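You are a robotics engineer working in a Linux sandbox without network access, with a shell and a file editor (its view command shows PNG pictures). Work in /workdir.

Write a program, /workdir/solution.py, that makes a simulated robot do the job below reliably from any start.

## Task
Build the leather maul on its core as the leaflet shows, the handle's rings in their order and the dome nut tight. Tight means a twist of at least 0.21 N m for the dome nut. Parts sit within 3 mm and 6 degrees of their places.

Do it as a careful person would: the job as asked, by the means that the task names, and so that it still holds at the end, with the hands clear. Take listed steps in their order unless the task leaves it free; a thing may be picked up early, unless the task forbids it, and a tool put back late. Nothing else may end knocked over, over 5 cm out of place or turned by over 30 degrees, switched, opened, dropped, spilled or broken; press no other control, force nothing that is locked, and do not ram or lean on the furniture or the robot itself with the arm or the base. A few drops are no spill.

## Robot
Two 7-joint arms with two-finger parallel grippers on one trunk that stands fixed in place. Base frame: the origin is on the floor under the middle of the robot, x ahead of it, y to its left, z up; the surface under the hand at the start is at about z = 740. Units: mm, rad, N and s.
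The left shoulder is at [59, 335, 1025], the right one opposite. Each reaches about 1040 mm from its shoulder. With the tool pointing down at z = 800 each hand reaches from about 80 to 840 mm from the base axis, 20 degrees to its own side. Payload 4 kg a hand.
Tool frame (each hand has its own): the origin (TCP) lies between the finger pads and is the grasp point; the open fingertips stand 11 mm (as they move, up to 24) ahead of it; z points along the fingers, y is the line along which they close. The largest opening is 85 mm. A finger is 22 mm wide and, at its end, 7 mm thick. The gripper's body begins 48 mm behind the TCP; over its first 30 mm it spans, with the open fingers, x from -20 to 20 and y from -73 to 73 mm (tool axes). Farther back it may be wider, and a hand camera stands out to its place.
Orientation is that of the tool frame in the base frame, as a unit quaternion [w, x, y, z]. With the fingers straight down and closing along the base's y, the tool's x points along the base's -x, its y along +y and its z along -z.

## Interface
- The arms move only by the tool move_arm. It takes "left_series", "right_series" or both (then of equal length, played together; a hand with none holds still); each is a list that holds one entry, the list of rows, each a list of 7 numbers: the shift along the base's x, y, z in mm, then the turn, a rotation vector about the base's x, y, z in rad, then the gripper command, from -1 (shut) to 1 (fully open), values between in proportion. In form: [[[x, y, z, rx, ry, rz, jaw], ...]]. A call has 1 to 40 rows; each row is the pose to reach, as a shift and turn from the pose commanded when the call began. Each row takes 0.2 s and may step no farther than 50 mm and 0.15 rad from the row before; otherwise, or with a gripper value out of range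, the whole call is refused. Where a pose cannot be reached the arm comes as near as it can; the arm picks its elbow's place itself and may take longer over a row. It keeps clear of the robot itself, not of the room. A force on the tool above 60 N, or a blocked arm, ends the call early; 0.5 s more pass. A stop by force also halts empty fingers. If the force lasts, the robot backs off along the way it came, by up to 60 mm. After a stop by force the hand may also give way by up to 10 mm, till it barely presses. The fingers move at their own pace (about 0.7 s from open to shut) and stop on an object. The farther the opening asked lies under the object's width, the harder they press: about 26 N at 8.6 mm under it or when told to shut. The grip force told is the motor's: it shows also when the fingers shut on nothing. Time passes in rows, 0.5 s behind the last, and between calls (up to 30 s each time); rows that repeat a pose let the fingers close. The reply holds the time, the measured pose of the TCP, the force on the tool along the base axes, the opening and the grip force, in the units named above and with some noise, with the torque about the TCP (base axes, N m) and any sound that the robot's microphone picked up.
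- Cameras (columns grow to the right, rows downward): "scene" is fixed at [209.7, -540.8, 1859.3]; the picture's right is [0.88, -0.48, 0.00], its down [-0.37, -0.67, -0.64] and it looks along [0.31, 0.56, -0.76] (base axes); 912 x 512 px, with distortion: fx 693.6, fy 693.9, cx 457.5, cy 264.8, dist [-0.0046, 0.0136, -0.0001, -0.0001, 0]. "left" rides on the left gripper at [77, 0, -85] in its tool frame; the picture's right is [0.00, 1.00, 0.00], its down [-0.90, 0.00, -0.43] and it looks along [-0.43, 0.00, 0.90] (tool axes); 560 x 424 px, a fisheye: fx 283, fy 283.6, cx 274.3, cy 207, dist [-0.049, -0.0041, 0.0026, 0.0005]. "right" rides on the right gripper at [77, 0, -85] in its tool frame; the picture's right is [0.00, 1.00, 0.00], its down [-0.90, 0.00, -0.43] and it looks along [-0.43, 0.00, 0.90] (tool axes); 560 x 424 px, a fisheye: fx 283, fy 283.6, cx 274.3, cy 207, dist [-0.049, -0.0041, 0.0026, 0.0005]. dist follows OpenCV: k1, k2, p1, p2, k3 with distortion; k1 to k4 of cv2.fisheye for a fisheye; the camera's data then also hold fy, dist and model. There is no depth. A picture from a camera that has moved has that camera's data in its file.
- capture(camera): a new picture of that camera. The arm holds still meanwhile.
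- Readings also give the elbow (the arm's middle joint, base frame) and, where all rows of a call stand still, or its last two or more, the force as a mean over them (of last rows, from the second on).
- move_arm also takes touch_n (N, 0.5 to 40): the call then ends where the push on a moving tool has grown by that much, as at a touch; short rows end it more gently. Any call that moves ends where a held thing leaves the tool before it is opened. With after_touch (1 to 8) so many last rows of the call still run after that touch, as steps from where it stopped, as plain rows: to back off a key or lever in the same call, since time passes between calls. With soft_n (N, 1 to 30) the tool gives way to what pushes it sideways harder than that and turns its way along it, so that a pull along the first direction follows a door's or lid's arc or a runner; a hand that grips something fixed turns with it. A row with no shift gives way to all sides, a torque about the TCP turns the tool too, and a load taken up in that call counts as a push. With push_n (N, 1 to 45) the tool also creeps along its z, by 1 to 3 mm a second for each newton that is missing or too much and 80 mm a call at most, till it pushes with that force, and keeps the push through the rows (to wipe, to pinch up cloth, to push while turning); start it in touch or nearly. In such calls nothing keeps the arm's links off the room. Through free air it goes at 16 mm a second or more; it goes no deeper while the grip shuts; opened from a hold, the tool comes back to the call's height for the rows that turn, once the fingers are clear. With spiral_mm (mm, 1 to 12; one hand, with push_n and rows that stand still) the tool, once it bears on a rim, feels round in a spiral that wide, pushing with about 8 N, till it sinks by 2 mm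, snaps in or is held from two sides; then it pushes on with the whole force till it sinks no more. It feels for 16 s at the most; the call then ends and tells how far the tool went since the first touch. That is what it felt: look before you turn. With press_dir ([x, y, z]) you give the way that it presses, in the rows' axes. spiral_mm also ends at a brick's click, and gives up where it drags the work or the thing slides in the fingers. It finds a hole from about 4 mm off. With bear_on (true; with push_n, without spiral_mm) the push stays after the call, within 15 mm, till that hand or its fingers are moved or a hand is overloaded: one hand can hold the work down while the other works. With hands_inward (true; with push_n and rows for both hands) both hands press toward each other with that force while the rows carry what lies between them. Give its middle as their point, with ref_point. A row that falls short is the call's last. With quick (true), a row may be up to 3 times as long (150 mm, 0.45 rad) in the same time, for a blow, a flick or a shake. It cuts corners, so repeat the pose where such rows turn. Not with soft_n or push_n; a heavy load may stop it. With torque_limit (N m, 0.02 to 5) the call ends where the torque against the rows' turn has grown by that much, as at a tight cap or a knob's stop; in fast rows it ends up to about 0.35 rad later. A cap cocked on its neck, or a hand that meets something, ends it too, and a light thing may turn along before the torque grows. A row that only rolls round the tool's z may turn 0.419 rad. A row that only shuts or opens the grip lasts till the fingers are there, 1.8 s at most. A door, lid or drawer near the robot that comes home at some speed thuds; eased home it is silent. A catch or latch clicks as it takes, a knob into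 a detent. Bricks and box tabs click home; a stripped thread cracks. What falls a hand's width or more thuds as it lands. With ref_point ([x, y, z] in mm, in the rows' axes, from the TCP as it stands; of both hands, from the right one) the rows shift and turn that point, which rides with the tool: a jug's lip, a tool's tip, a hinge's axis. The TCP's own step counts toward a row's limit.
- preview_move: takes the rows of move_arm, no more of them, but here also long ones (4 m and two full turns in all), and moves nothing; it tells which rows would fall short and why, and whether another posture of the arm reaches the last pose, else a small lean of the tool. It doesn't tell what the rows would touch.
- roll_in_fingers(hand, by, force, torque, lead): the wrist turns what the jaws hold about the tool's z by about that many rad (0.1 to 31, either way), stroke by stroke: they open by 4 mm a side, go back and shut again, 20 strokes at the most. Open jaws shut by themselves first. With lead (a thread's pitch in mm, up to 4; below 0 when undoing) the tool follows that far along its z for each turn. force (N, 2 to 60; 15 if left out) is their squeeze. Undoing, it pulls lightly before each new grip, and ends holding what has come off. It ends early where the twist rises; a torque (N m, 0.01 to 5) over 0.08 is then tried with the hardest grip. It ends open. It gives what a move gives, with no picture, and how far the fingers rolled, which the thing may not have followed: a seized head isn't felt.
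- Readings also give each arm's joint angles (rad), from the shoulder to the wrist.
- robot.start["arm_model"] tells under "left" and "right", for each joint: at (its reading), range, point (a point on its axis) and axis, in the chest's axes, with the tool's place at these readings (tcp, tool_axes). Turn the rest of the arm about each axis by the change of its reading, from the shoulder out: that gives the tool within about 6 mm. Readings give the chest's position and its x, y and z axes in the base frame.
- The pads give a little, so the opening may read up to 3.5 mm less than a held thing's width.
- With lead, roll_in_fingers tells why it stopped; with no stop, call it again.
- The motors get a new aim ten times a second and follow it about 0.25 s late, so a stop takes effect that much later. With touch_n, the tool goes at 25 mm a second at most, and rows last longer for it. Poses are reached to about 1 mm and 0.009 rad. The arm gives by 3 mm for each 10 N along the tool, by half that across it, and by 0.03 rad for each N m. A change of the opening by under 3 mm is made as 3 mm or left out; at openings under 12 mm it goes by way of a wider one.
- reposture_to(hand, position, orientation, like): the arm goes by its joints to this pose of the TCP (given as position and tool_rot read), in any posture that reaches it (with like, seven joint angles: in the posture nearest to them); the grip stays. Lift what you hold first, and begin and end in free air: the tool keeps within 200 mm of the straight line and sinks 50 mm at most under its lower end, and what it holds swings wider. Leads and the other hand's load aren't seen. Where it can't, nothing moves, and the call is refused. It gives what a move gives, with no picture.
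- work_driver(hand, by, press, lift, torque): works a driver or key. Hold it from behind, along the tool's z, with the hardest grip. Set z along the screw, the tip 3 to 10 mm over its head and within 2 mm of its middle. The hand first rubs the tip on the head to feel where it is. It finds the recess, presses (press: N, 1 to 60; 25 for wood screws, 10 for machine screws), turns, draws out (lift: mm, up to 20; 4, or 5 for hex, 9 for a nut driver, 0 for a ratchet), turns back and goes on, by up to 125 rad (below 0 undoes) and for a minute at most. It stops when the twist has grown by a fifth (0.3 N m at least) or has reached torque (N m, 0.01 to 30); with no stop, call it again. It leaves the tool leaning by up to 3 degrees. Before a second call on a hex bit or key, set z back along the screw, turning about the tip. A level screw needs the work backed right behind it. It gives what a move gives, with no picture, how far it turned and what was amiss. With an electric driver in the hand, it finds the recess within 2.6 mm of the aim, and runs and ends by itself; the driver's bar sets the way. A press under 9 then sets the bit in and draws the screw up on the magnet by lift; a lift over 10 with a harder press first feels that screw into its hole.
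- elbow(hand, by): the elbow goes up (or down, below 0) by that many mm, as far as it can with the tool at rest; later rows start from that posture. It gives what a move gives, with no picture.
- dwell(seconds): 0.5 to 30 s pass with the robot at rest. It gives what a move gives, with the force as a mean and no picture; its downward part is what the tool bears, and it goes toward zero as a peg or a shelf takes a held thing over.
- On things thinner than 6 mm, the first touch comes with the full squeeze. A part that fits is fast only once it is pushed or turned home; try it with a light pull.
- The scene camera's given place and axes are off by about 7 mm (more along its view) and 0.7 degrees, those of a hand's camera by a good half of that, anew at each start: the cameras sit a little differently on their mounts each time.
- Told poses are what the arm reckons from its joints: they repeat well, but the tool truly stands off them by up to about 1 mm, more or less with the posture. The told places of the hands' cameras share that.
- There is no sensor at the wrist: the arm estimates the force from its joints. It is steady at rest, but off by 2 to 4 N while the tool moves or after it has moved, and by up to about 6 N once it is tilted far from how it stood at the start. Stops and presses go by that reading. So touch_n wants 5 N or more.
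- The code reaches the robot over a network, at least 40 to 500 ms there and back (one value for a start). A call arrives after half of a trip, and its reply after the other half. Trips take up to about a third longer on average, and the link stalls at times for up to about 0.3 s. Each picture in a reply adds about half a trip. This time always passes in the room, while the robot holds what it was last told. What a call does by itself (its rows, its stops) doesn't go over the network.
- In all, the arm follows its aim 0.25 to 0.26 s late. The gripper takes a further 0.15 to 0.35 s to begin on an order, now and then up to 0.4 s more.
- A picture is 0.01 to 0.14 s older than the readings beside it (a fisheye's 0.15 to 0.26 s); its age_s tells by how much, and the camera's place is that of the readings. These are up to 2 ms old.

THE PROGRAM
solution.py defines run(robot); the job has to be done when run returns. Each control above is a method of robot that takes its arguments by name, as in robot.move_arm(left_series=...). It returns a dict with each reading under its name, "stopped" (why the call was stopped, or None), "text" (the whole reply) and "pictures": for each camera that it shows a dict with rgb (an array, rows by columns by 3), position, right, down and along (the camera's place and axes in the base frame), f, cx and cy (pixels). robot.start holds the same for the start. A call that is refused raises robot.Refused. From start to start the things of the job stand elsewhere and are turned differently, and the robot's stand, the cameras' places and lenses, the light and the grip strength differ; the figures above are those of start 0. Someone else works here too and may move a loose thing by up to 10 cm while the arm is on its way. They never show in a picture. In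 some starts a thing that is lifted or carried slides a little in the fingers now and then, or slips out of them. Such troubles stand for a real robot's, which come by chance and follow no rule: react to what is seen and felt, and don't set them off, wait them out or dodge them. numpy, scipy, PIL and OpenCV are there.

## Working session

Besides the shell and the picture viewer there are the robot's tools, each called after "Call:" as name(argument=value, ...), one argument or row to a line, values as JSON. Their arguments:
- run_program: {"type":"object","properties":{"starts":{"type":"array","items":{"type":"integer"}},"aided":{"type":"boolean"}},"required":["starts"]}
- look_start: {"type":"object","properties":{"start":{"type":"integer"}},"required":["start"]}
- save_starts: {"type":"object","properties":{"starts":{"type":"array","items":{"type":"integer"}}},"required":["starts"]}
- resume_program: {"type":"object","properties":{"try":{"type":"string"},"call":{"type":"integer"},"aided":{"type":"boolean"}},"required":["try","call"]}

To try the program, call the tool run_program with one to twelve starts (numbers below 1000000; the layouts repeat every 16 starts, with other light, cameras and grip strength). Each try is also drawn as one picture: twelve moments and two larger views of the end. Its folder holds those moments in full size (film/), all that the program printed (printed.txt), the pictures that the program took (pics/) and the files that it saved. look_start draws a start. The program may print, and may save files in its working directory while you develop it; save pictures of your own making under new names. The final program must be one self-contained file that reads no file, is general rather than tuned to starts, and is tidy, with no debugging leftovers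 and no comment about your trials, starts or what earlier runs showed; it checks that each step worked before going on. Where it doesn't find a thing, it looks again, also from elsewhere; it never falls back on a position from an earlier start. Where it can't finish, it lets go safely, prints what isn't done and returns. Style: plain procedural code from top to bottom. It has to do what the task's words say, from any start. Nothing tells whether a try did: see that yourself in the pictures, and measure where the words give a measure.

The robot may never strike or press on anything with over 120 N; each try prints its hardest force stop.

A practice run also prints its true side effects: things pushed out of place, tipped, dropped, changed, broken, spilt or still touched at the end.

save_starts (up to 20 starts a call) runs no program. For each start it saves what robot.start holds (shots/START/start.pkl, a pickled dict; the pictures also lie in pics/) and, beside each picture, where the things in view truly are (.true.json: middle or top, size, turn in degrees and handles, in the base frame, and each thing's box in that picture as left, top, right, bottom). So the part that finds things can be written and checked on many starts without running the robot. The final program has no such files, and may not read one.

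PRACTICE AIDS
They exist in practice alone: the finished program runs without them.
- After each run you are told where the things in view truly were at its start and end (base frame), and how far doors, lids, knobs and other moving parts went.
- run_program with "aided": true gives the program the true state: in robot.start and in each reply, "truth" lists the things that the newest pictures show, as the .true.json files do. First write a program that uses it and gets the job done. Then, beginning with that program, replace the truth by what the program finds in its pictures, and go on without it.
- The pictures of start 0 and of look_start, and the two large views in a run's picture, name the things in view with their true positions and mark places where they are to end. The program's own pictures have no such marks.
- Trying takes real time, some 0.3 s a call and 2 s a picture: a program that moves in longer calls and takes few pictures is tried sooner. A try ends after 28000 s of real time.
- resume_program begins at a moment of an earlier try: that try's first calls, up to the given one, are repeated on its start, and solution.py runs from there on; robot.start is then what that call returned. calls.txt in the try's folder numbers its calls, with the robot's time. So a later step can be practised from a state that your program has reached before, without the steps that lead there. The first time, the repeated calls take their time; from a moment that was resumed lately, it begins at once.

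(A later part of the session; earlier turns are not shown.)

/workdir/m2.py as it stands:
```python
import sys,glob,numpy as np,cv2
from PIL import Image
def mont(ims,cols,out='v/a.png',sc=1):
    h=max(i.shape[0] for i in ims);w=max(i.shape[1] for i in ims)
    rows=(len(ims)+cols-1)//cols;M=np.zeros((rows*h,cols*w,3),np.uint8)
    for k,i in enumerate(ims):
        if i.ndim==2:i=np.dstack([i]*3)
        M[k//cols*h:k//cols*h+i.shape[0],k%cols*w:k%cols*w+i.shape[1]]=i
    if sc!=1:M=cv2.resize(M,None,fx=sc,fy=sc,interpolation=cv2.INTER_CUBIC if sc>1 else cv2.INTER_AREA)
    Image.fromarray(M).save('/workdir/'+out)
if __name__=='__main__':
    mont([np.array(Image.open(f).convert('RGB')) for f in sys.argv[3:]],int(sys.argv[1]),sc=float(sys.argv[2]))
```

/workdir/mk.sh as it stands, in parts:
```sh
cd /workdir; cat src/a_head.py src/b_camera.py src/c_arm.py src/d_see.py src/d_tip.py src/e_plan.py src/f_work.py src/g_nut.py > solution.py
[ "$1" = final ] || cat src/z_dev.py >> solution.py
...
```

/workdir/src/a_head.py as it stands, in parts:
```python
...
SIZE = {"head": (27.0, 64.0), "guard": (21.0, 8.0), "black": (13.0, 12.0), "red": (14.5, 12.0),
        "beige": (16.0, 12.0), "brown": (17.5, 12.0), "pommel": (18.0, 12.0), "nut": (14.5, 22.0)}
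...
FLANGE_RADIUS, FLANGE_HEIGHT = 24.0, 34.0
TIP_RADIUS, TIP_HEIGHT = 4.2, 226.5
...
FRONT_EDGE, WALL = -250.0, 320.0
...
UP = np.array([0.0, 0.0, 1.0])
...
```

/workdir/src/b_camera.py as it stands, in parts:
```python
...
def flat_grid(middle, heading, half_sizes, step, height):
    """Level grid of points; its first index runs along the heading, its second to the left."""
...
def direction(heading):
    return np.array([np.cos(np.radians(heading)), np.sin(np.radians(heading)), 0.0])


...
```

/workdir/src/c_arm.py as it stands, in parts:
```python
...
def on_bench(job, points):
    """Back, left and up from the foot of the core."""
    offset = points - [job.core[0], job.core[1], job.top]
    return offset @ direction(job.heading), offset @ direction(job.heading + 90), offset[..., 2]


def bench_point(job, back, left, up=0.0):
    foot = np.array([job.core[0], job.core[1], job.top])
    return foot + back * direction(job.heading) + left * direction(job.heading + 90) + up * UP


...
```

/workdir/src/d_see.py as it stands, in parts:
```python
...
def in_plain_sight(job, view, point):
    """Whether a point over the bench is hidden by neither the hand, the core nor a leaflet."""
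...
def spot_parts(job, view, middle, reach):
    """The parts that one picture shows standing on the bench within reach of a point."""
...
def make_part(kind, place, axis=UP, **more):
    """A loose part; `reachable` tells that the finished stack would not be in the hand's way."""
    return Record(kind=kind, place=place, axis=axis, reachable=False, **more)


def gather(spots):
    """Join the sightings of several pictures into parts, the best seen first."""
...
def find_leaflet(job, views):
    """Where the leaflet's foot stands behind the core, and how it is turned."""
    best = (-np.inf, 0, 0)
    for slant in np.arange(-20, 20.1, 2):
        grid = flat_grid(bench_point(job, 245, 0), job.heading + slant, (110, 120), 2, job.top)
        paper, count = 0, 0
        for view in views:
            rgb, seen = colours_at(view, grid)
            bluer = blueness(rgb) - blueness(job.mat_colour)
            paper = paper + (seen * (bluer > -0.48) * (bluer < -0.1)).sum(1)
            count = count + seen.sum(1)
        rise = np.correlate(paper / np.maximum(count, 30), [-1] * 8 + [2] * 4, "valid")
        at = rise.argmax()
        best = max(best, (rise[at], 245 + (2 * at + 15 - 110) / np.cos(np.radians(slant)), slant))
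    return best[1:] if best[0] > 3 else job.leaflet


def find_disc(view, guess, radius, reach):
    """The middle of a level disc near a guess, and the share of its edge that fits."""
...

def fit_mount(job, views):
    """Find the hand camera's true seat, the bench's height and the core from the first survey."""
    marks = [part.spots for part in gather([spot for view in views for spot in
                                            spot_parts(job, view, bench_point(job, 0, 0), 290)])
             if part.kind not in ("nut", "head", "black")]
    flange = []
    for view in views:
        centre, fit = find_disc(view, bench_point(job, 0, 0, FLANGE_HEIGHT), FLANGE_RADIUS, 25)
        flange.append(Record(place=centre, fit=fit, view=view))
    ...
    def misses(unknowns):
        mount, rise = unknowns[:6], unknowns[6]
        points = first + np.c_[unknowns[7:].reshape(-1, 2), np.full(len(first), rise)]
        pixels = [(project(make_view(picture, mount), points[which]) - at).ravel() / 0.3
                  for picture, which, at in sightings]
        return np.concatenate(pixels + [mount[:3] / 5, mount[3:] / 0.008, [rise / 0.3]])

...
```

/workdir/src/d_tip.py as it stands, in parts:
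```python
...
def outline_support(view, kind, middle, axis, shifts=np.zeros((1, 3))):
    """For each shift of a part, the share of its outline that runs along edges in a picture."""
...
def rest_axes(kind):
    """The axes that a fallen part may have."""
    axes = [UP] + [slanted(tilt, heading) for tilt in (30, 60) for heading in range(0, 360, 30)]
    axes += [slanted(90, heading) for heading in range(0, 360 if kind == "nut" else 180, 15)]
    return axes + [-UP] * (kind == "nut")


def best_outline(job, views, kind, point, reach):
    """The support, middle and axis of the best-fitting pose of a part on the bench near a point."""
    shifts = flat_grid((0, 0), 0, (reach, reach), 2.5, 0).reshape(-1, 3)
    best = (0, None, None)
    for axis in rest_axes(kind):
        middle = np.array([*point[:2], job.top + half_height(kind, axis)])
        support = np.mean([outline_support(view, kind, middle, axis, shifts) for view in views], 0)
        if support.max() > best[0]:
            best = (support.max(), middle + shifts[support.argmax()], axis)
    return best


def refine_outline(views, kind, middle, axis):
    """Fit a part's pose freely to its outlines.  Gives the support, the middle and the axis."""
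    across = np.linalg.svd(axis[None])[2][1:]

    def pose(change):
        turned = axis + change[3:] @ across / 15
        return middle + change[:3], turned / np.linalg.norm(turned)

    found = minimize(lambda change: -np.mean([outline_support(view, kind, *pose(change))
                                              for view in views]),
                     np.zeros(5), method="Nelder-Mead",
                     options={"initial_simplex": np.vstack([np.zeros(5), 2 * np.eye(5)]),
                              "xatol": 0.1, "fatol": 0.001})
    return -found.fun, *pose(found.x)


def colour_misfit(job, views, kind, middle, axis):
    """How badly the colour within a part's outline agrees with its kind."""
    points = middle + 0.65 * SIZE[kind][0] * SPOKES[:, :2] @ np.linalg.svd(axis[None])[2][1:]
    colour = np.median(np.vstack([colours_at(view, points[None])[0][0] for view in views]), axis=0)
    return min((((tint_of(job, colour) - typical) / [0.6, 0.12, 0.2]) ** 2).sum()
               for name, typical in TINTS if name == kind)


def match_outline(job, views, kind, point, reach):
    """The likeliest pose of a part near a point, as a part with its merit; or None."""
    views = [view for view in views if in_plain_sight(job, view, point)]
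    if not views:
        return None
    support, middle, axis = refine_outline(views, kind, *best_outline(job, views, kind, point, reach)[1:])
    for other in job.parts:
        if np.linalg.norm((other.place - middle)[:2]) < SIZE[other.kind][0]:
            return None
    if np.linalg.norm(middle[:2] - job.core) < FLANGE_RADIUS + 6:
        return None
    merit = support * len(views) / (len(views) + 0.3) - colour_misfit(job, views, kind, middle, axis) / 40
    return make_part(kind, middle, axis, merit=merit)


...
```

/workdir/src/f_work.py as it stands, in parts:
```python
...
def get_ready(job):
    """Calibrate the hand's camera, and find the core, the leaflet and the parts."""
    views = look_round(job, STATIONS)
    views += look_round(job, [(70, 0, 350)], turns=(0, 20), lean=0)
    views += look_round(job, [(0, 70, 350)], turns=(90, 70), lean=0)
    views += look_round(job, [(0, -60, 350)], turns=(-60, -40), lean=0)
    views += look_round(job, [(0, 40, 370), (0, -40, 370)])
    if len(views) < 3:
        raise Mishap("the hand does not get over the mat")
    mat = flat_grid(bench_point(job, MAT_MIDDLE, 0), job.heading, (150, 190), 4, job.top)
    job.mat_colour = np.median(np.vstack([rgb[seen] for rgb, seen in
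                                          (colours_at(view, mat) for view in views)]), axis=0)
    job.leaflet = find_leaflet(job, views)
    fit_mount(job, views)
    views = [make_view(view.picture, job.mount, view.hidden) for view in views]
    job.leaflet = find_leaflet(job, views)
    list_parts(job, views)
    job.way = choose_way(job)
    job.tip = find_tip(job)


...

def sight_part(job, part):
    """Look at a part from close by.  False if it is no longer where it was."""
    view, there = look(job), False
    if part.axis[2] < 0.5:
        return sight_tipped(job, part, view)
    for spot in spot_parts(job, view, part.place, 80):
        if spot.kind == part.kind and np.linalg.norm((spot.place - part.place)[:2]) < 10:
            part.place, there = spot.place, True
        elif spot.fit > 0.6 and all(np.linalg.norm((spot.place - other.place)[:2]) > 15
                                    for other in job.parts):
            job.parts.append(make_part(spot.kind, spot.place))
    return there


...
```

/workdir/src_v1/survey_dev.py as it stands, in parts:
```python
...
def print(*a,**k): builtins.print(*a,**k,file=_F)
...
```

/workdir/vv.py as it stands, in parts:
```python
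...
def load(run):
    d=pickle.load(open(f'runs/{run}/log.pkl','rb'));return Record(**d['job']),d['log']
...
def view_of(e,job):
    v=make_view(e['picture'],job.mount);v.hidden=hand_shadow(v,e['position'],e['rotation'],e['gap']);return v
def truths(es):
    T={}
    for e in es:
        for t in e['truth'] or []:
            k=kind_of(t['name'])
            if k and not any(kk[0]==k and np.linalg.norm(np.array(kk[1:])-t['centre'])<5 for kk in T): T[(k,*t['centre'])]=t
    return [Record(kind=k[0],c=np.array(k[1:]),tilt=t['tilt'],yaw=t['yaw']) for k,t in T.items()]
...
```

```bash
cd /workdir && python - <<'E'
p='/workdir/src/d_tip.py';s=open(p).read()
i=s.index('def match_outline')
s=s[:i]+'''def showing(job, views, point):
    return [view for view in views if in_plain_sight(job, view, point)]


def fallen_merit(job, views, kind, middle, axis):
    """How well the pictures bear out a part in this pose, beyond what was there from the first."""
    views, earlier = showing(job, views, middle), showing(job, job.first_views, middle)
    taken = [(part.place, SIZE[part.kind][0]) for part in job.parts] + [(job.core, FLANGE_RADIUS + 6)]
    if not views or any(np.linalg.norm(place[:2] - middle[:2]) < radius for place, radius in taken):
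        return -1.0
    now, before = (sum(outline_support(view, kind, middle, axis)[0] for view in some) / (len(some) + 0.3)
                   for some in (views, earlier))
    return now - max(before - 0.15, 0) - colour_misfit(job, views, kind, middle, axis) / 40


def search_bench(job, views, kind):
    """The places on the bench where a fallen part may be, the likeliest first."""
    found = []
    for back in np.arange(FRONT_EDGE + 25, 300, 50):
        for left in np.arange(WALL - 25, -400, -50):
            point = bench_point(job, back, left, 15)
            if showing(job, views, point):
                middle, axis = best_outline(job, showing(job, views, point), kind, point, 27.5)
                found.append((fallen_merit(job, views, kind, middle, axis), middle))
    places = []
    for merit, middle in sorted(found, key=lambda item: -item[0]):
        if merit > 0.25 and all(np.linalg.norm(middle - other) > 30 for other in places):
            places.append(middle)
            DBG.append(merit)
    return places
'''
s=s.replace('''"""The support, middle and axis of the best-fitting pose of a part on the bench near a point."""''','''"""The middle and axis with which a part on the bench near a point best fits the edges."""''')
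s=s.replace("best = (0, None, None)","best = (-np.inf, None, None)").replace("    return best\n","    return best[1:]\n")
s=s.replace("Gives the support, the middle and the axis.","Gives its middle and its axis.").replace("return -found.fun, *pose(found.x)","return pose(found.x)")
open(p,'w').write(s)
E
cat > q2.py <<'E'
from vv import *
import vv,time,sys
from multiprocessing import Pool
def one(a):
    run,i=a
    job,L=load(run);job.built=[];job.first_views=[view_of(e,job) for e in L if 'get_ready' in e['tag'] and e['tag'][-2]=='look_round']
    S=[e for e in L if e['tag'][-2]=='look_round'][-8:]
    T=truths(S);V=[view_of(e,job) for e in S[:4]];t=T[i]
    if t.tilt<20 and t.kind not in('beige','nut'): return ''
    job.parts=[make_part(o.kind,o.c) for o in T if o is not t];vv.DBG=[]
    t0=time.time();C=search_bench(job,V,t.kind)
    s='%s %s t%d %.0fs '%(run[-2:],t.kind,t.tilt,time.time()-t0)+' '.join(('*' if np.linalg.norm(c-t.c)<10 else '')+'%.2f@%d,%d'%(m,*on_bench(job,c)[:2]) for c,m in zip(C[:4],vv.DBG))
    cl=[v for v in (view_of(e,job) for e in L if e['tag'][-2]=='_run') if np.linalg.norm((v.position-t.c)[:2])<25]
    if cl:
        m,a=refine_outline(cl+showing(job,V,t.c),t.kind,*best_outline(job,cl,t.kind,t.c,15));s+=' | close %.2f'%fallen_merit(job,cl,t.kind,m,a)
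    return s+'\n'
if __name__=='__main__':
    cv2.setNumThreads(1)
    with Pool(2) as p: print(''.join(p.map(one,[(r,i) for r in ('020_start20','020_start23','020_start25','020_start29') for i in range(12)])))
E
OMP_NUM_THREADS=1 python q2.py
```

```text
20 guard t90 13s *0.67@160,132 0.29@-5,-235 0.26@-120,-235 | close 0.66
20 black t90 14s *0.80@160,67 | close 0.72
20 beige t0 12s *0.49@160,-172 0.37@-12,-232 0.30@-230,-170 0.28@-127,-232
20 beige t0 14s 0.37@-12,-232 0.30@-230,-170 0.28@-127,-232 0.28@-230,-110
20 nut t0 17s 
23 head t90 13s *0.67@-92,180 | close 0.67
23 guard t90 14s *0.73@-92,87 0.32@-177,-235 0.30@-92,150 0.30@55,-222 | close 0.69
23 black t90 14s *0.81@157,-137 0.27@-230,-277 0.26@245,-330
23 red t90 13s *0.82@-55,-180 | close 0.68
23 beige t0 14s 0.34@-127,-232 0.29@-230,-52 0.28@-225,47 0.27@-20,-227
23 brown t90 13s *0.76@-122,-120 0.29@-70,-282 | close 0.68
23 brown t90 13s *0.77@152,-74 0.29@-70,-282
23 beige t0 13s 0.34@-127,-232 0.29@-230,-52 0.28@-225,47 0.27@-20,-227
23 red t90 13s *0.79@155,140 | close 0.62
23 pommel t90 13s *0.62@-182,-182 0.34@-152,-232 0.33@-95,152 0.27@-115,197 | close 0.69
23 nut t0 17s 
25 guard t90 13s *0.55@162,-145 0.28@52,-230 0.26@-195,-235 0.26@2,-235 | close 0.64
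25 black t90 13s *0.73@102,-235 | close 0.72
25 red t90 15s *0.67@160,137 | close 0.62
25 beige t90 13s *0.46@155,70 0.33@52,-232 0.33@-190,-232 0.32@-87,-235 | close 0.56
25 brown t90 13s *0.83@155,2 0.29@-152,-285 | close 0.62
25 brown t90 13s *0.69@32,-125 0.29@-152,-285 | close 0.65
25 beige t90 14s *0.67@-30,-182 0.33@52,-232 0.33@-190,-232 0.32@-87,-235 | close 0.71
25 red t90 15s *0.73@87,117 | close 0.58
25 black t90 13s *0.79@90,-92 | close 0.69
25 pommel t90 12s *0.53@-120,-185 0.31@50,-232 0.30@-152,-232 0.30@2,-232 | close 0.58
25 nut t89 22s *0.78@-30,120
29 guard t90 14s *0.67@97,-242 0.30@-50,-222 0.29@-230,-292 | close 0.61
29 black t90 15s *0.82@-90,-147 | close 0.72
29 red t90 15s *0.80@160,2 | close 0.60
29 beige t90 14s *0.77@-32,152 0.33@-225,54 0.30@-230,-292 0.27@-127,-232 | close 0.73
29 brown t90 13s *0.77@162,-69 0.31@-70,-285 | close 0.43
29 brown t90 15s *0.69@-2,-115 0.31@-70,-285 | close 0.69
29 beige t90 16s *0.65@30,-237 0.33@-225,54 0.30@-230,-292 0.27@-127,-232 | close 0.42
29 black t90 13s *0.85@-40,252 | close 0.71
29 pommel t90 13s *0.58@-177,-182 0.29@-210,314 0.26@-135,-232 0.26@-182,-232 | close 0.64
29 nut t0 19s 
```

```bash
cd /workdir && python - <<'E'
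import json,glob
T=json.load(open(glob.glob('shots/0/pics/*scene.true.json')[0]))
for t in (T if isinstance(T,list) else T['things']): print({k:v for k,v in t.items() if k!='box'})
E
sed -n 1,48p runs/019_start1/dbg.txt | cut -c1-230; tail -22 runs/019_start1/dbg.txt | cut -c1-330
```

```text
{'name': 'nylon maul head', 'centre': [826.0, 240.0, 772.0], 'size': [54.0, 54.0, 64.0], 'yaw': -132.0, 'tilt': 0, 'foot_top_z': [740.0, 804.0]}
{'name': 'brass guard', 'centre': [546.0, 33.0, 744.0], 'size': [42.0, 42.0, 8.0], 'yaw': 29.0, 'tilt': 0, 'foot_top_z': [740.0, 748.0]}
{'name': 'black leather ring', 'centre': [675.0, -23.0, 746.0], 'size': [26.0, 26.0, 12.0], 'yaw': -68.0, 'tilt': 0, 'foot_top_z': [740.0, 752.0]}
{'name': 'red leather ring', 'centre': [508.0, 134.0, 746.0], 'size': [29.0, 29.0, 12.0], 'yaw': 125.0, 'tilt': 0, 'foot_top_z': [740.0, 752.0]}
{'name': 'beige leather ring', 'centre': [420.0, 353.0, 746.0], 'size': [32.0, 32.0, 12.0], 'yaw': -65.0, 'tilt': 0, 'foot_top_z': [740.0, 752.0]}
{'name': 'brown leather ring', 'centre': [521.0, 207.0, 746.0], 'size': [35.0, 35.0, 12.0], 'yaw': -165.0, 'tilt': 0, 'foot_top_z': [740.0, 752.0]}
{'name': 'brown leather ring', 'centre': [792.0, 157.0, 746.0], 'size': [35.0, 35.0, 12.0], 'yaw': 58.0, 'tilt': 0, 'foot_top_z': [740.0, 752.0]}
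{'name': 'beige leather ring', 'centre': [536.0, 370.0, 746.0], 'size': [32.0, 32.0, 12.0], 'yaw': 82.0, 'tilt': 0, 'foot_top_z': [740.0, 752.0]}
{'name': 'red leather ring', 'centre': [428.0, 40.0, 746.0], 'size': [29.0, 29.0, 12.0], 'yaw': 102.0, 'tilt': 0, 'foot_top_z': [740.0, 752.0]}
{'name': 'black leather ring', 'centre': [732.0, 201.0, 746.0], 'size': [26.0, 26.0, 12.0], 'yaw': 27.0, 'tilt': 0, 'foot_top_z': [740.0, 752.0]}
{'name': 'steel pommel', 'centre': [711.0, 117.0, 746.0], 'size': [36.0, 36.0, 12.0], 'yaw': -19.0, 'tilt': 0, 'foot_top_z': [740.0, 752.0]}
{'name': 'dome nut', 'centre': [623.0, 45.0, 751.0], 'size': [29.0, 29.0, 22.0], 'yaw': 148.0, 'tilt': 0, 'foot_top_z': [740.0, 762.0]}
{'name': 'brass k type', 'centre': [488.0, -120.0, 751.0], 'size': [16.0, 18.0, 23.0], 'yaw': -90.0, 'tilt': 0, 'foot_top_z': [740.0, 763.0]}
{'name': 'brass i type', 'centre': [488.0, -175.0, 751.0], 'size': [11.0, 18.0, 23.0], 'yaw': -90.0, 'tilt': 0, 'foot_top_z': [740.0, 763.0]}
[0 0s] > find_workplace
[3 17s] > get_ready
[29 74s] tip 0 [-0.37 -1.16  0.  ] 1.0
[31 76s] tip 1 [ 0.07 -1.4   0.  ] 0.88
[33 78s] tip 2 [ 0.33 -0.5   0.  ] 0.97
[35 80s] tip 3 [-0.49 -0.49  0.  ] 0.93
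[35 80s] parts [('beige', 664, 287), ('pommel', 718, 159), ('beige', 480, 86), ('black', 608, 50), ('brown', 520, 299), ('red', 492, 244), ('guard', 479, 22), ('nut', 558, 22), ('red', 413, 237), ('black', 692, 12), ('head', 443, 
[35 80s] > grasp ('head', array([442.65, 356.53, 803.06])) [444.54 353.74 805.45 123.97  24.  ]
[44 99s] in hand head (array([-0.85,  0.01]), 0.83) (array([-1.02,  0.05]), 1.0)
[46 102s] aim error [ 0.3  -0.83  9.9 ]
[47 107s]     move_arm {'touch_n': 7} | stopped in row 19 (left hand): the force on the tool changed by as much as was asked; the commanded pose now lies on the row's line, as far along as the tool got F [0.2, -0.2, -1.9] gap 53.6
[47 107s] lowered to [ -0.4   -0.03 -11.3 ] wanted -22.0 gap 53.6
[48 117s]     move_arm {'push_n': 8, 'spiral_mm': 4, 'press_dir': [0, 0, -1]} | the left tool went since the first touch: [-1.2, -0.3, -80.0] F [0.3, -0.7, -3.0] gap 53.6 z [585.3, 169.1, 940.3]
[48 117s] after spiral [ -0.48  -0.83 -91.36] gap 53.6
[49 122s] lowered to [  -1.1     0.14 -182.97] wanted -182.59 gap 53.6
[52 126s] on stack True True
[52 126s] > grasp ('guard', array([479.38,  22.4 , 747.06])) [476.32  19.47 765.9   43.73  24.  ]
[61 142s] in hand guard (array([-0.65,  0.18]), 0.82) (array([-0.88,  0.23]), 1.0)
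[63 145s] aim error [-0.11  0.2  10.19]
[64 150s]     move_arm {'touch_n': 7} | stopped in row 19 (left hand): the force on the tool changed by as much as was asked; the commanded pose now lies on the row's line, as far along as the tool got F [0.6, -1.0, -1.6] gap 40.7
[64 150s] lowered to [ -0.01   0.   -11.21] wanted -22.0 gap 40.7
[65 160s]     move_arm {'push_n': 8, 'spiral_mm': 4, 'press_dir': [0, 0, -1]} | the left tool went since the first touch: [-0.8, 0.5, -80.3] F [0.2, -0.6, -3.0] gap 40.7 z [584.6, 168.7, 901.2]
[65 160s] after spiral [ -0.64   0.2  -91.94] gap 40.7
[66 163s] lowered to [  -0.41   -0.1  -127.31] wanted -128.0 gap 40.7
[69 167s] on stack True True
[69 167s] > grasp ('black', array([607.83,  49.59, 751.06])) [602.92  50.21 767.49  -7.11  24.  ]
[79 184s] in hand black (array([ 1.02, -0.29]), 0.64) (array([ 0.65, -0.28]), 0.79)
[81 187s] aim error [ 0.12 -0.2  10.  ]
[82 192s] lowered to [  0.52   0.4  -22.  ] wanted -22.0 gap 26.0
[83 197s] lowered to [   0.82    0.2  -119.8 ] wanted -120.0 gap 26.0
[86 202s] on stack True True
[87 204s] > grasp ('red', array([491.85, 244.31, 751.06])) [492.59 239.52 767.27  98.77  24.  ]
[97 222s] in hand red (array([1.19, 0.58]), 0.67) (array([0.8 , 0.51]), 0.83)
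[99 226s] aim error [0.55 0.47 9.92]
[100 231s] lowered to [  0.35  -0.03 -21.58] wanted -22.0 gap 28.8
[101 236s] lowered to [   0.45    0.37 -108.08] wanted -108.0 gap 28.8
[104 240s] on stack True True
[104 240s] > grasp ('beige', array([664.21, 287.12, 751.06])) [659.66 285.82 767.02  15.94  24.  ]
[116 259s] in hand beige (array([-0.44,  0.28]), 0.68) (array([-0.4 ,  0.26]), 1.0)
[118 263s] aim error [-0.24  0.32  9.37]
[119 268s] lowered to [  0.06  -0.08 -22.03] wanted -22.0 gap 31.2
[120 272s] lowered to [ -0.04   0.42 -96.43] wanted -96.0 gap 31.2
[123 276s] on stack True True
[123 276s] > grasp ('brown', array([520.46, 298.51, 751.06])) [520.15 293.92 766.73  86.09  24.  ]
[134 296s] in hand brown (array([0.29, 0.11]), 0.78) (array([-0.14, -0.  ]), 0.82)
[136 299s] aim error [-0.31 -0.02  9.32]
[137 304s]     move_arm {'touch_n': 7} | stopped in row 18 (left hand): the force on the tool changed by as much as was asked; the commanded pose now lies on the row's line, as far along as the tool got F [0.0, -0.6, -1.5] gap 34.
[137 304s] lowered to [ -0.11  -0.92 -10.88] wanted -22.0 gap 34.9
[217 480s] in hand pommel (array([ 0.02, -0.09]), 0.85) (array([-0.21,  0.02]), 1.0)
[219 484s] aim error [-0.33  0.13 10.01]
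[220 489s] lowered to [  0.07  -0.17 -21.59] wanted -22.0 gap 35.6
[221 490s] lowered to [  0.28  -0.33 -23.99] wanted -24.0 gap 35.6
[224 493s] on stack True True
[224 493s] > grasp ('nut', array([557.55,  22.14, 754.06])) [557.55  22.14 766.4  -11.75   0.  ]
[235 511s] in hand nut (array([-0.02, -0.84]), 0.58)
[237 515s] aim error [ 0.07  0.69 10.1 ]
[237 515s] > screw_on
[238 519s]     move_arm {'touch_n': 6} | stopped in row 15 (left hand): the force on the tool changed by as much as was asked; the commanded pose now lies on the row's line, as far along as the tool got F [-2.9, -0.9, -2.3] gap 28.8 z [588.1, 169.5, 993.8]
[238 519s] lowered to [-0.16 -0.36  0.5 ] wanted -12.0 gap 28.8
[239 528s]     move_arm {'push_n': 8, 'spiral_mm': 4, 'press_dir': [0, 0, -1]} | the left tool went since the first touch: [-1.9, -1.2, -5.0] stopped in row 2 (left hand): it sank and bears again, or is held from two sides; the commanded pose is now the measured one F [-1.1, 0.0, -0.2] gap 28.0 z [586.9, 168.6, 989.1]
[239 528s] after spiral [-1.58 -1.3  -4.2 ] gap 28.0
[240 578s]     roll_in_fingers {'hand': 'left', 'by': 12, 'torque': 0.1, 'lead': 1.5} | fingers rolled: 12.008 strokes: 5 F [-1.5, -1.2, -2.0] gap 42.4 z [588.5, 169.7, 985.9]
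[241 637s]     roll_in_fingers {'hand': 'left', 'by': 12, 'torque': 0.1, 'lead': 1.5} | fingers rolled: 12.008 strokes: 5 F [-1.0, -0.5, -2.1] gap 42.4 z [588.1, 169.5, 983.0]
[242 697s]     roll_in_fingers {'hand': 'left', 'by': 12, 'torque': 0.1, 'lead': 1.5} | fingers rolled: 12.008 strokes: 6 F [-1.0, -0.4, -1.0] gap 42.4 z [588.4, 169.3, 981.2]
[243 725s]     roll_in_fingers {'hand': 'left', 'by': 12, 'torque': 0.1, 'lead': 1.5} | fingers rolled: 3.56 strokes: 4 stopped: the twist at the wrist rose to the torque asked for F [-0.2, -1.2, -1.1] gap 42.4 z [588.2, 169.5, 981.2]
[246 734s]     move_arm {'touch_n': 6} | stopped in row 19 (left hand): the force on the tool changed by as much as was asked; the commanded pose now lies on the row's line, as far along as the tool got F [-1.4, -1.0, -0.4] gap 0.0 z [588.6, 169.8, 999.7]
[248 737s] dome top 974.76 over place -0.3
[250 752s]     roll_in_fingers {'hand': 'left', 'by': 1, 'torque': 0.32, 'lead': 1.5} | fingers rolled: 0.017 strokes: 2 stopped: the twist at the wrist rose to the torque asked for F [-1.0, -1.6, -2.2] gap 42.4 z [588.7, 169.5, 980.1]
[250 752s] > get_clear
[253 759s] END built 12 mishaps 0 wall (54, 7) real s 842
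```

```bash
cd /workdir && cat > q3.py <<'E'
from vv import *
import vv,inspect,sys
src=open('src/d_see.py').read();src=src[src.index('def fit_mount'):]
exec(src.replace('def fit_mount','def fit_pinned').replace('mount, rise = unknowns[:6], unknowns[6]','mount, rise = unknowns[:6], 0*unknowns[6]').replace('[rise / 0.3]','[unknowns[6]]'),vv.__dict__)
for run in ('019_start1','019_start2','019_start5','019_start6','020_start20','020_start23','020_start25','020_start29'):
    job,L=load(run);job.built=[];job.parts=[]
    F=[e for e in L if 'get_ready' in e['tag'] and e['tag'][-2]=='look_round']
    for f in (fit_mount,vv.fit_pinned):
        job.top=740.;job.mount=np.zeros(6)
        f(job,[view_of(e,job) for e in F])
        E=[]
        for e in L:
            if e['tag'][-2]=='sight_part' and e['pose'][4]>-5:
                v=view_of(e,job);T=[t for t in truths([e]) if t.tilt<5]
                if not T: continue
                t=min(T,key=lambda t:np.linalg.norm((t.c-e['position'])[:2]))
                for s in spot_parts(job,v,t.c,10):
                    if np.linalg.norm((s.place-t.c)[:2])<6: E.append([(s.place-t.c)@direction(e['pose'][3]+a) for a in (0,90)])
        tips=[find_disc(view_of(e,job),bench_point(job,0,0,TIP_HEIGHT),TIP_RADIUS,4)[0][:2] for e in L if e['tag'][-2]=='find_tip']
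        E=np.array(E).reshape(-1,2)
        print(run,'top %.1f'%job.top,job.mount[:3],'n',len(E),'err',E.mean(0) if len(E) else '', 'tip spread',np.std(tips,0),'tip-core',np.mean(tips,0)-job.core)
E
python q3.py
```

```text
019_start1 top 739.1 [-0.   3.5 -4.3] n 12 err [-0.2 -0.6] tip spread [0.3 0.4] tip-core [-0.1 -0.9]
019_start1 top 740.0 [ 0.1  4.1 -4.9] n 12 err [-0.5 -0.7] tip spread [0.3 0.4] tip-core [-0.3 -1.1]
019_start2 top 739.3 [-0.7 -3.3  5.4] n 9 err [-0.1 -0.4] tip spread [0.2 0.4] tip-core [-0.1 -0.7]
019_start2 top 740.0 [-0.7 -2.9  4.9] n 9 err [-0.3 -0.4] tip spread [0.2 0.4] tip-core [-0.2 -0.8]
019_start5 top 738.2 [-1.   3.9  3.2] n 15 err [-0.1 -0.7] tip spread [0.2 0.4] tip-core [0.  0.3]
019_start5 top 740.0 [-0.9  4.7  2.1] n 15 err [-0.5 -0.7] tip spread [0.1 0.3] tip-core [-0.4  0.2]
019_start6 top 739.9 [2.9 2.8 4.4] n 13 err [-2.1 -0.1] tip spread [0.3 0.4] tip-core [ 0.4 -0.6]
019_start6 top 740.0 [3.  2.9 4.4] n 13 err [-2.1 -0.1] tip spread [0.3 0.4] tip-core [ 0.3 -0.6]
020_start20 top 738.7 [ 1.3  1.6 -4.2] n 1 err [0.6 0.2] tip spread [0.4 0.3] tip-core [-0.1  0.4]
020_start20 top 740.0 [ 1.4  2.5 -4.9] n 1 err [-0.5  0.2] tip spread [0.3 0.3] tip-core [-0.5  0.1]
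020_start23 top 739.1 [-0.3  1.7  1.8] n 2 err [-1.4 -0.4] tip spread [0.3 0.5] tip-core [ 0.  -0.7]
020_start23 top 740.0 [-0.3  2.3  1.2] n 2 err [-2.2 -0.4] tip spread [0.3 0.5] tip-core [-0.3 -0.8]
020_start25 top 739.8 [ 0.2  2.7 -0.7] n 0 err  tip spread [0.2 0.3] tip-core [ 0.5 -0.7]
020_start25 top 740.0 [ 0.2  2.8 -0.8] n 0 err  tip spread [0.2 0.2] tip-core [ 0.5 -0.8]
020_start29 top 739.7 [-1.6  0.9  4.8] n 0 err  tip spread [0.2 0.3] tip-core [-0.6 -0.3]
020_start29 top 740.0 [-1.5  0.9  4.7] n 0 err  tip spread [0.2 0.3] tip-core [-0.5 -0.4]
```

```bash
cd /workdir && python - <<'E'
p='/workdir/src/d_tip.py';s=open(p).read()
s=s.replace('''def best_outline(job, views, kind, point, reach):
    """The middle and axis with which a part on the bench near a point best fits the edges."""
    shifts = flat_grid((0, 0), 0, (reach, reach), 2.5, 0).reshape(-1, 3)
    best = (-np.inf, None, None)
    for axis in rest_axes(kind):''','''def best_outline(job, views, kind, point, reach, axes=None):
    """The support, middle and axis of the pose on the bench near a point that best fits the edges."""
    shifts = flat_grid((0, 0), 0, (reach, reach), 2.5, 0).reshape(-1, 3)
    best = (-np.inf, None, None)
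    for axis in axes or rest_axes(kind):''').replace("    return best[1:]\n","    return best\n").replace("middle, axis = best_outline(job, showing","_, middle, axis = best_outline(job, showing").replace("            DBG.append(merit)\n","")
open(p,'w').write(s)
E
cat > q4.py <<'E'
from vv import *
import collections
R=collections.defaultdict(list)
for run in ('019_start1','019_start2','019_start5','019_start6','020_start20','020_start23','020_start25','020_start29'):
    job,L=load(run);job.built=[];job.parts=[]
    S=[e for e in L if e['tag'][-2]=='look_round']
    sets=[S[:4]]+[g for g in (S[i:i+4] for i in range(9,len(S),4)) if len(g)==4][-3:]
    for g in sets:
        V=[view_of(e,job) for e in g];T=truths(g)
        for p in gather([s for v in V for s in spot_parts(job,v,bench_point(job,0,0),290)]):
            t=min(T,key=lambda t:np.linalg.norm((t.c-p.place)[:2]));d=np.linalg.norm((t.c-p.place)[:2])
            vs=showing(job,V,p.place)
            ax=rest_axes(p.kind)
            up=best_outline(job,vs,p.kind,p.place,5,[UP])[0];ly=best_outline(job,vs,p.kind,p.place,15,[a for a in ax if abs(a[2])<.1])[0]
            cat='false' if d>25 or t.kind!=p.kind else 'up' if t.tilt<10 or t.tilt>170 else 'lying'
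            R[cat].append((round(ly-up,2),round(up,2),p.kind,round(max(s.fit for s in p.spots),2),len(p.spots),len(vs),run[-2:]))
for k,v in R.items():
    v=sorted(v);print(k,len(v))
    for x in (v[-14:] if k=='up' else v[:14]): print('  ',*x)
E
python q4.py
```

```text
up 197
   -0.14 0.56 beige 0.96 3 4 20
   -0.14 0.78 nut 0.93 4 4 t2
   -0.14 0.84 nut 0.79 4 4 23
   -0.13 0.82 nut 0.99 4 4 t5
   -0.13 0.83 nut 0.76 2 2 20
   -0.13 0.83 nut 0.93 4 4 t5
   -0.13 0.83 nut 0.96 4 4 t5
   -0.13 0.85 nut 0.9 3 3 t5
   -0.13 0.86 nut 0.82 3 3 23
   -0.13 0.86 nut 0.97 3 3 t2
   -0.12 0.86 nut 0.75 3 3 20
   -0.11 0.56 beige 0.96 3 3 20
   -0.11 0.73 nut 0.96 4 4 t2
   -0.1 0.52 beige 1.0 2 4 20
lying 43
   0.09 0.74 nut 0.51 3 3 25
   0.11 0.72 nut 0.54 3 3 25
   0.18 0.77 black 0.69 2 4 29
   0.19 0.49 beige 0.46 1 4 29
   0.19 0.57 beige 0.36 1 4 29
   0.19 0.72 black 0.83 2 4 20
   0.22 0.48 pommel 0.82 1 2 29
   0.22 0.57 red 0.75 1 4 t2
   0.22 0.63 red 0.72 2 4 25
   0.22 0.71 black 0.51 3 4 29
   0.23 0.5 pommel 0.76 1 2 23
   0.24 0.36 pommel 0.4 1 3 29
   0.24 0.67 black 0.64 2 4 23
   0.25 0.62 black 0.71 2 4 25
false 2
   0.21 0.62 black 0.42 1 3 23
   0.28 0.55 black 0.54 2 3 23
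```

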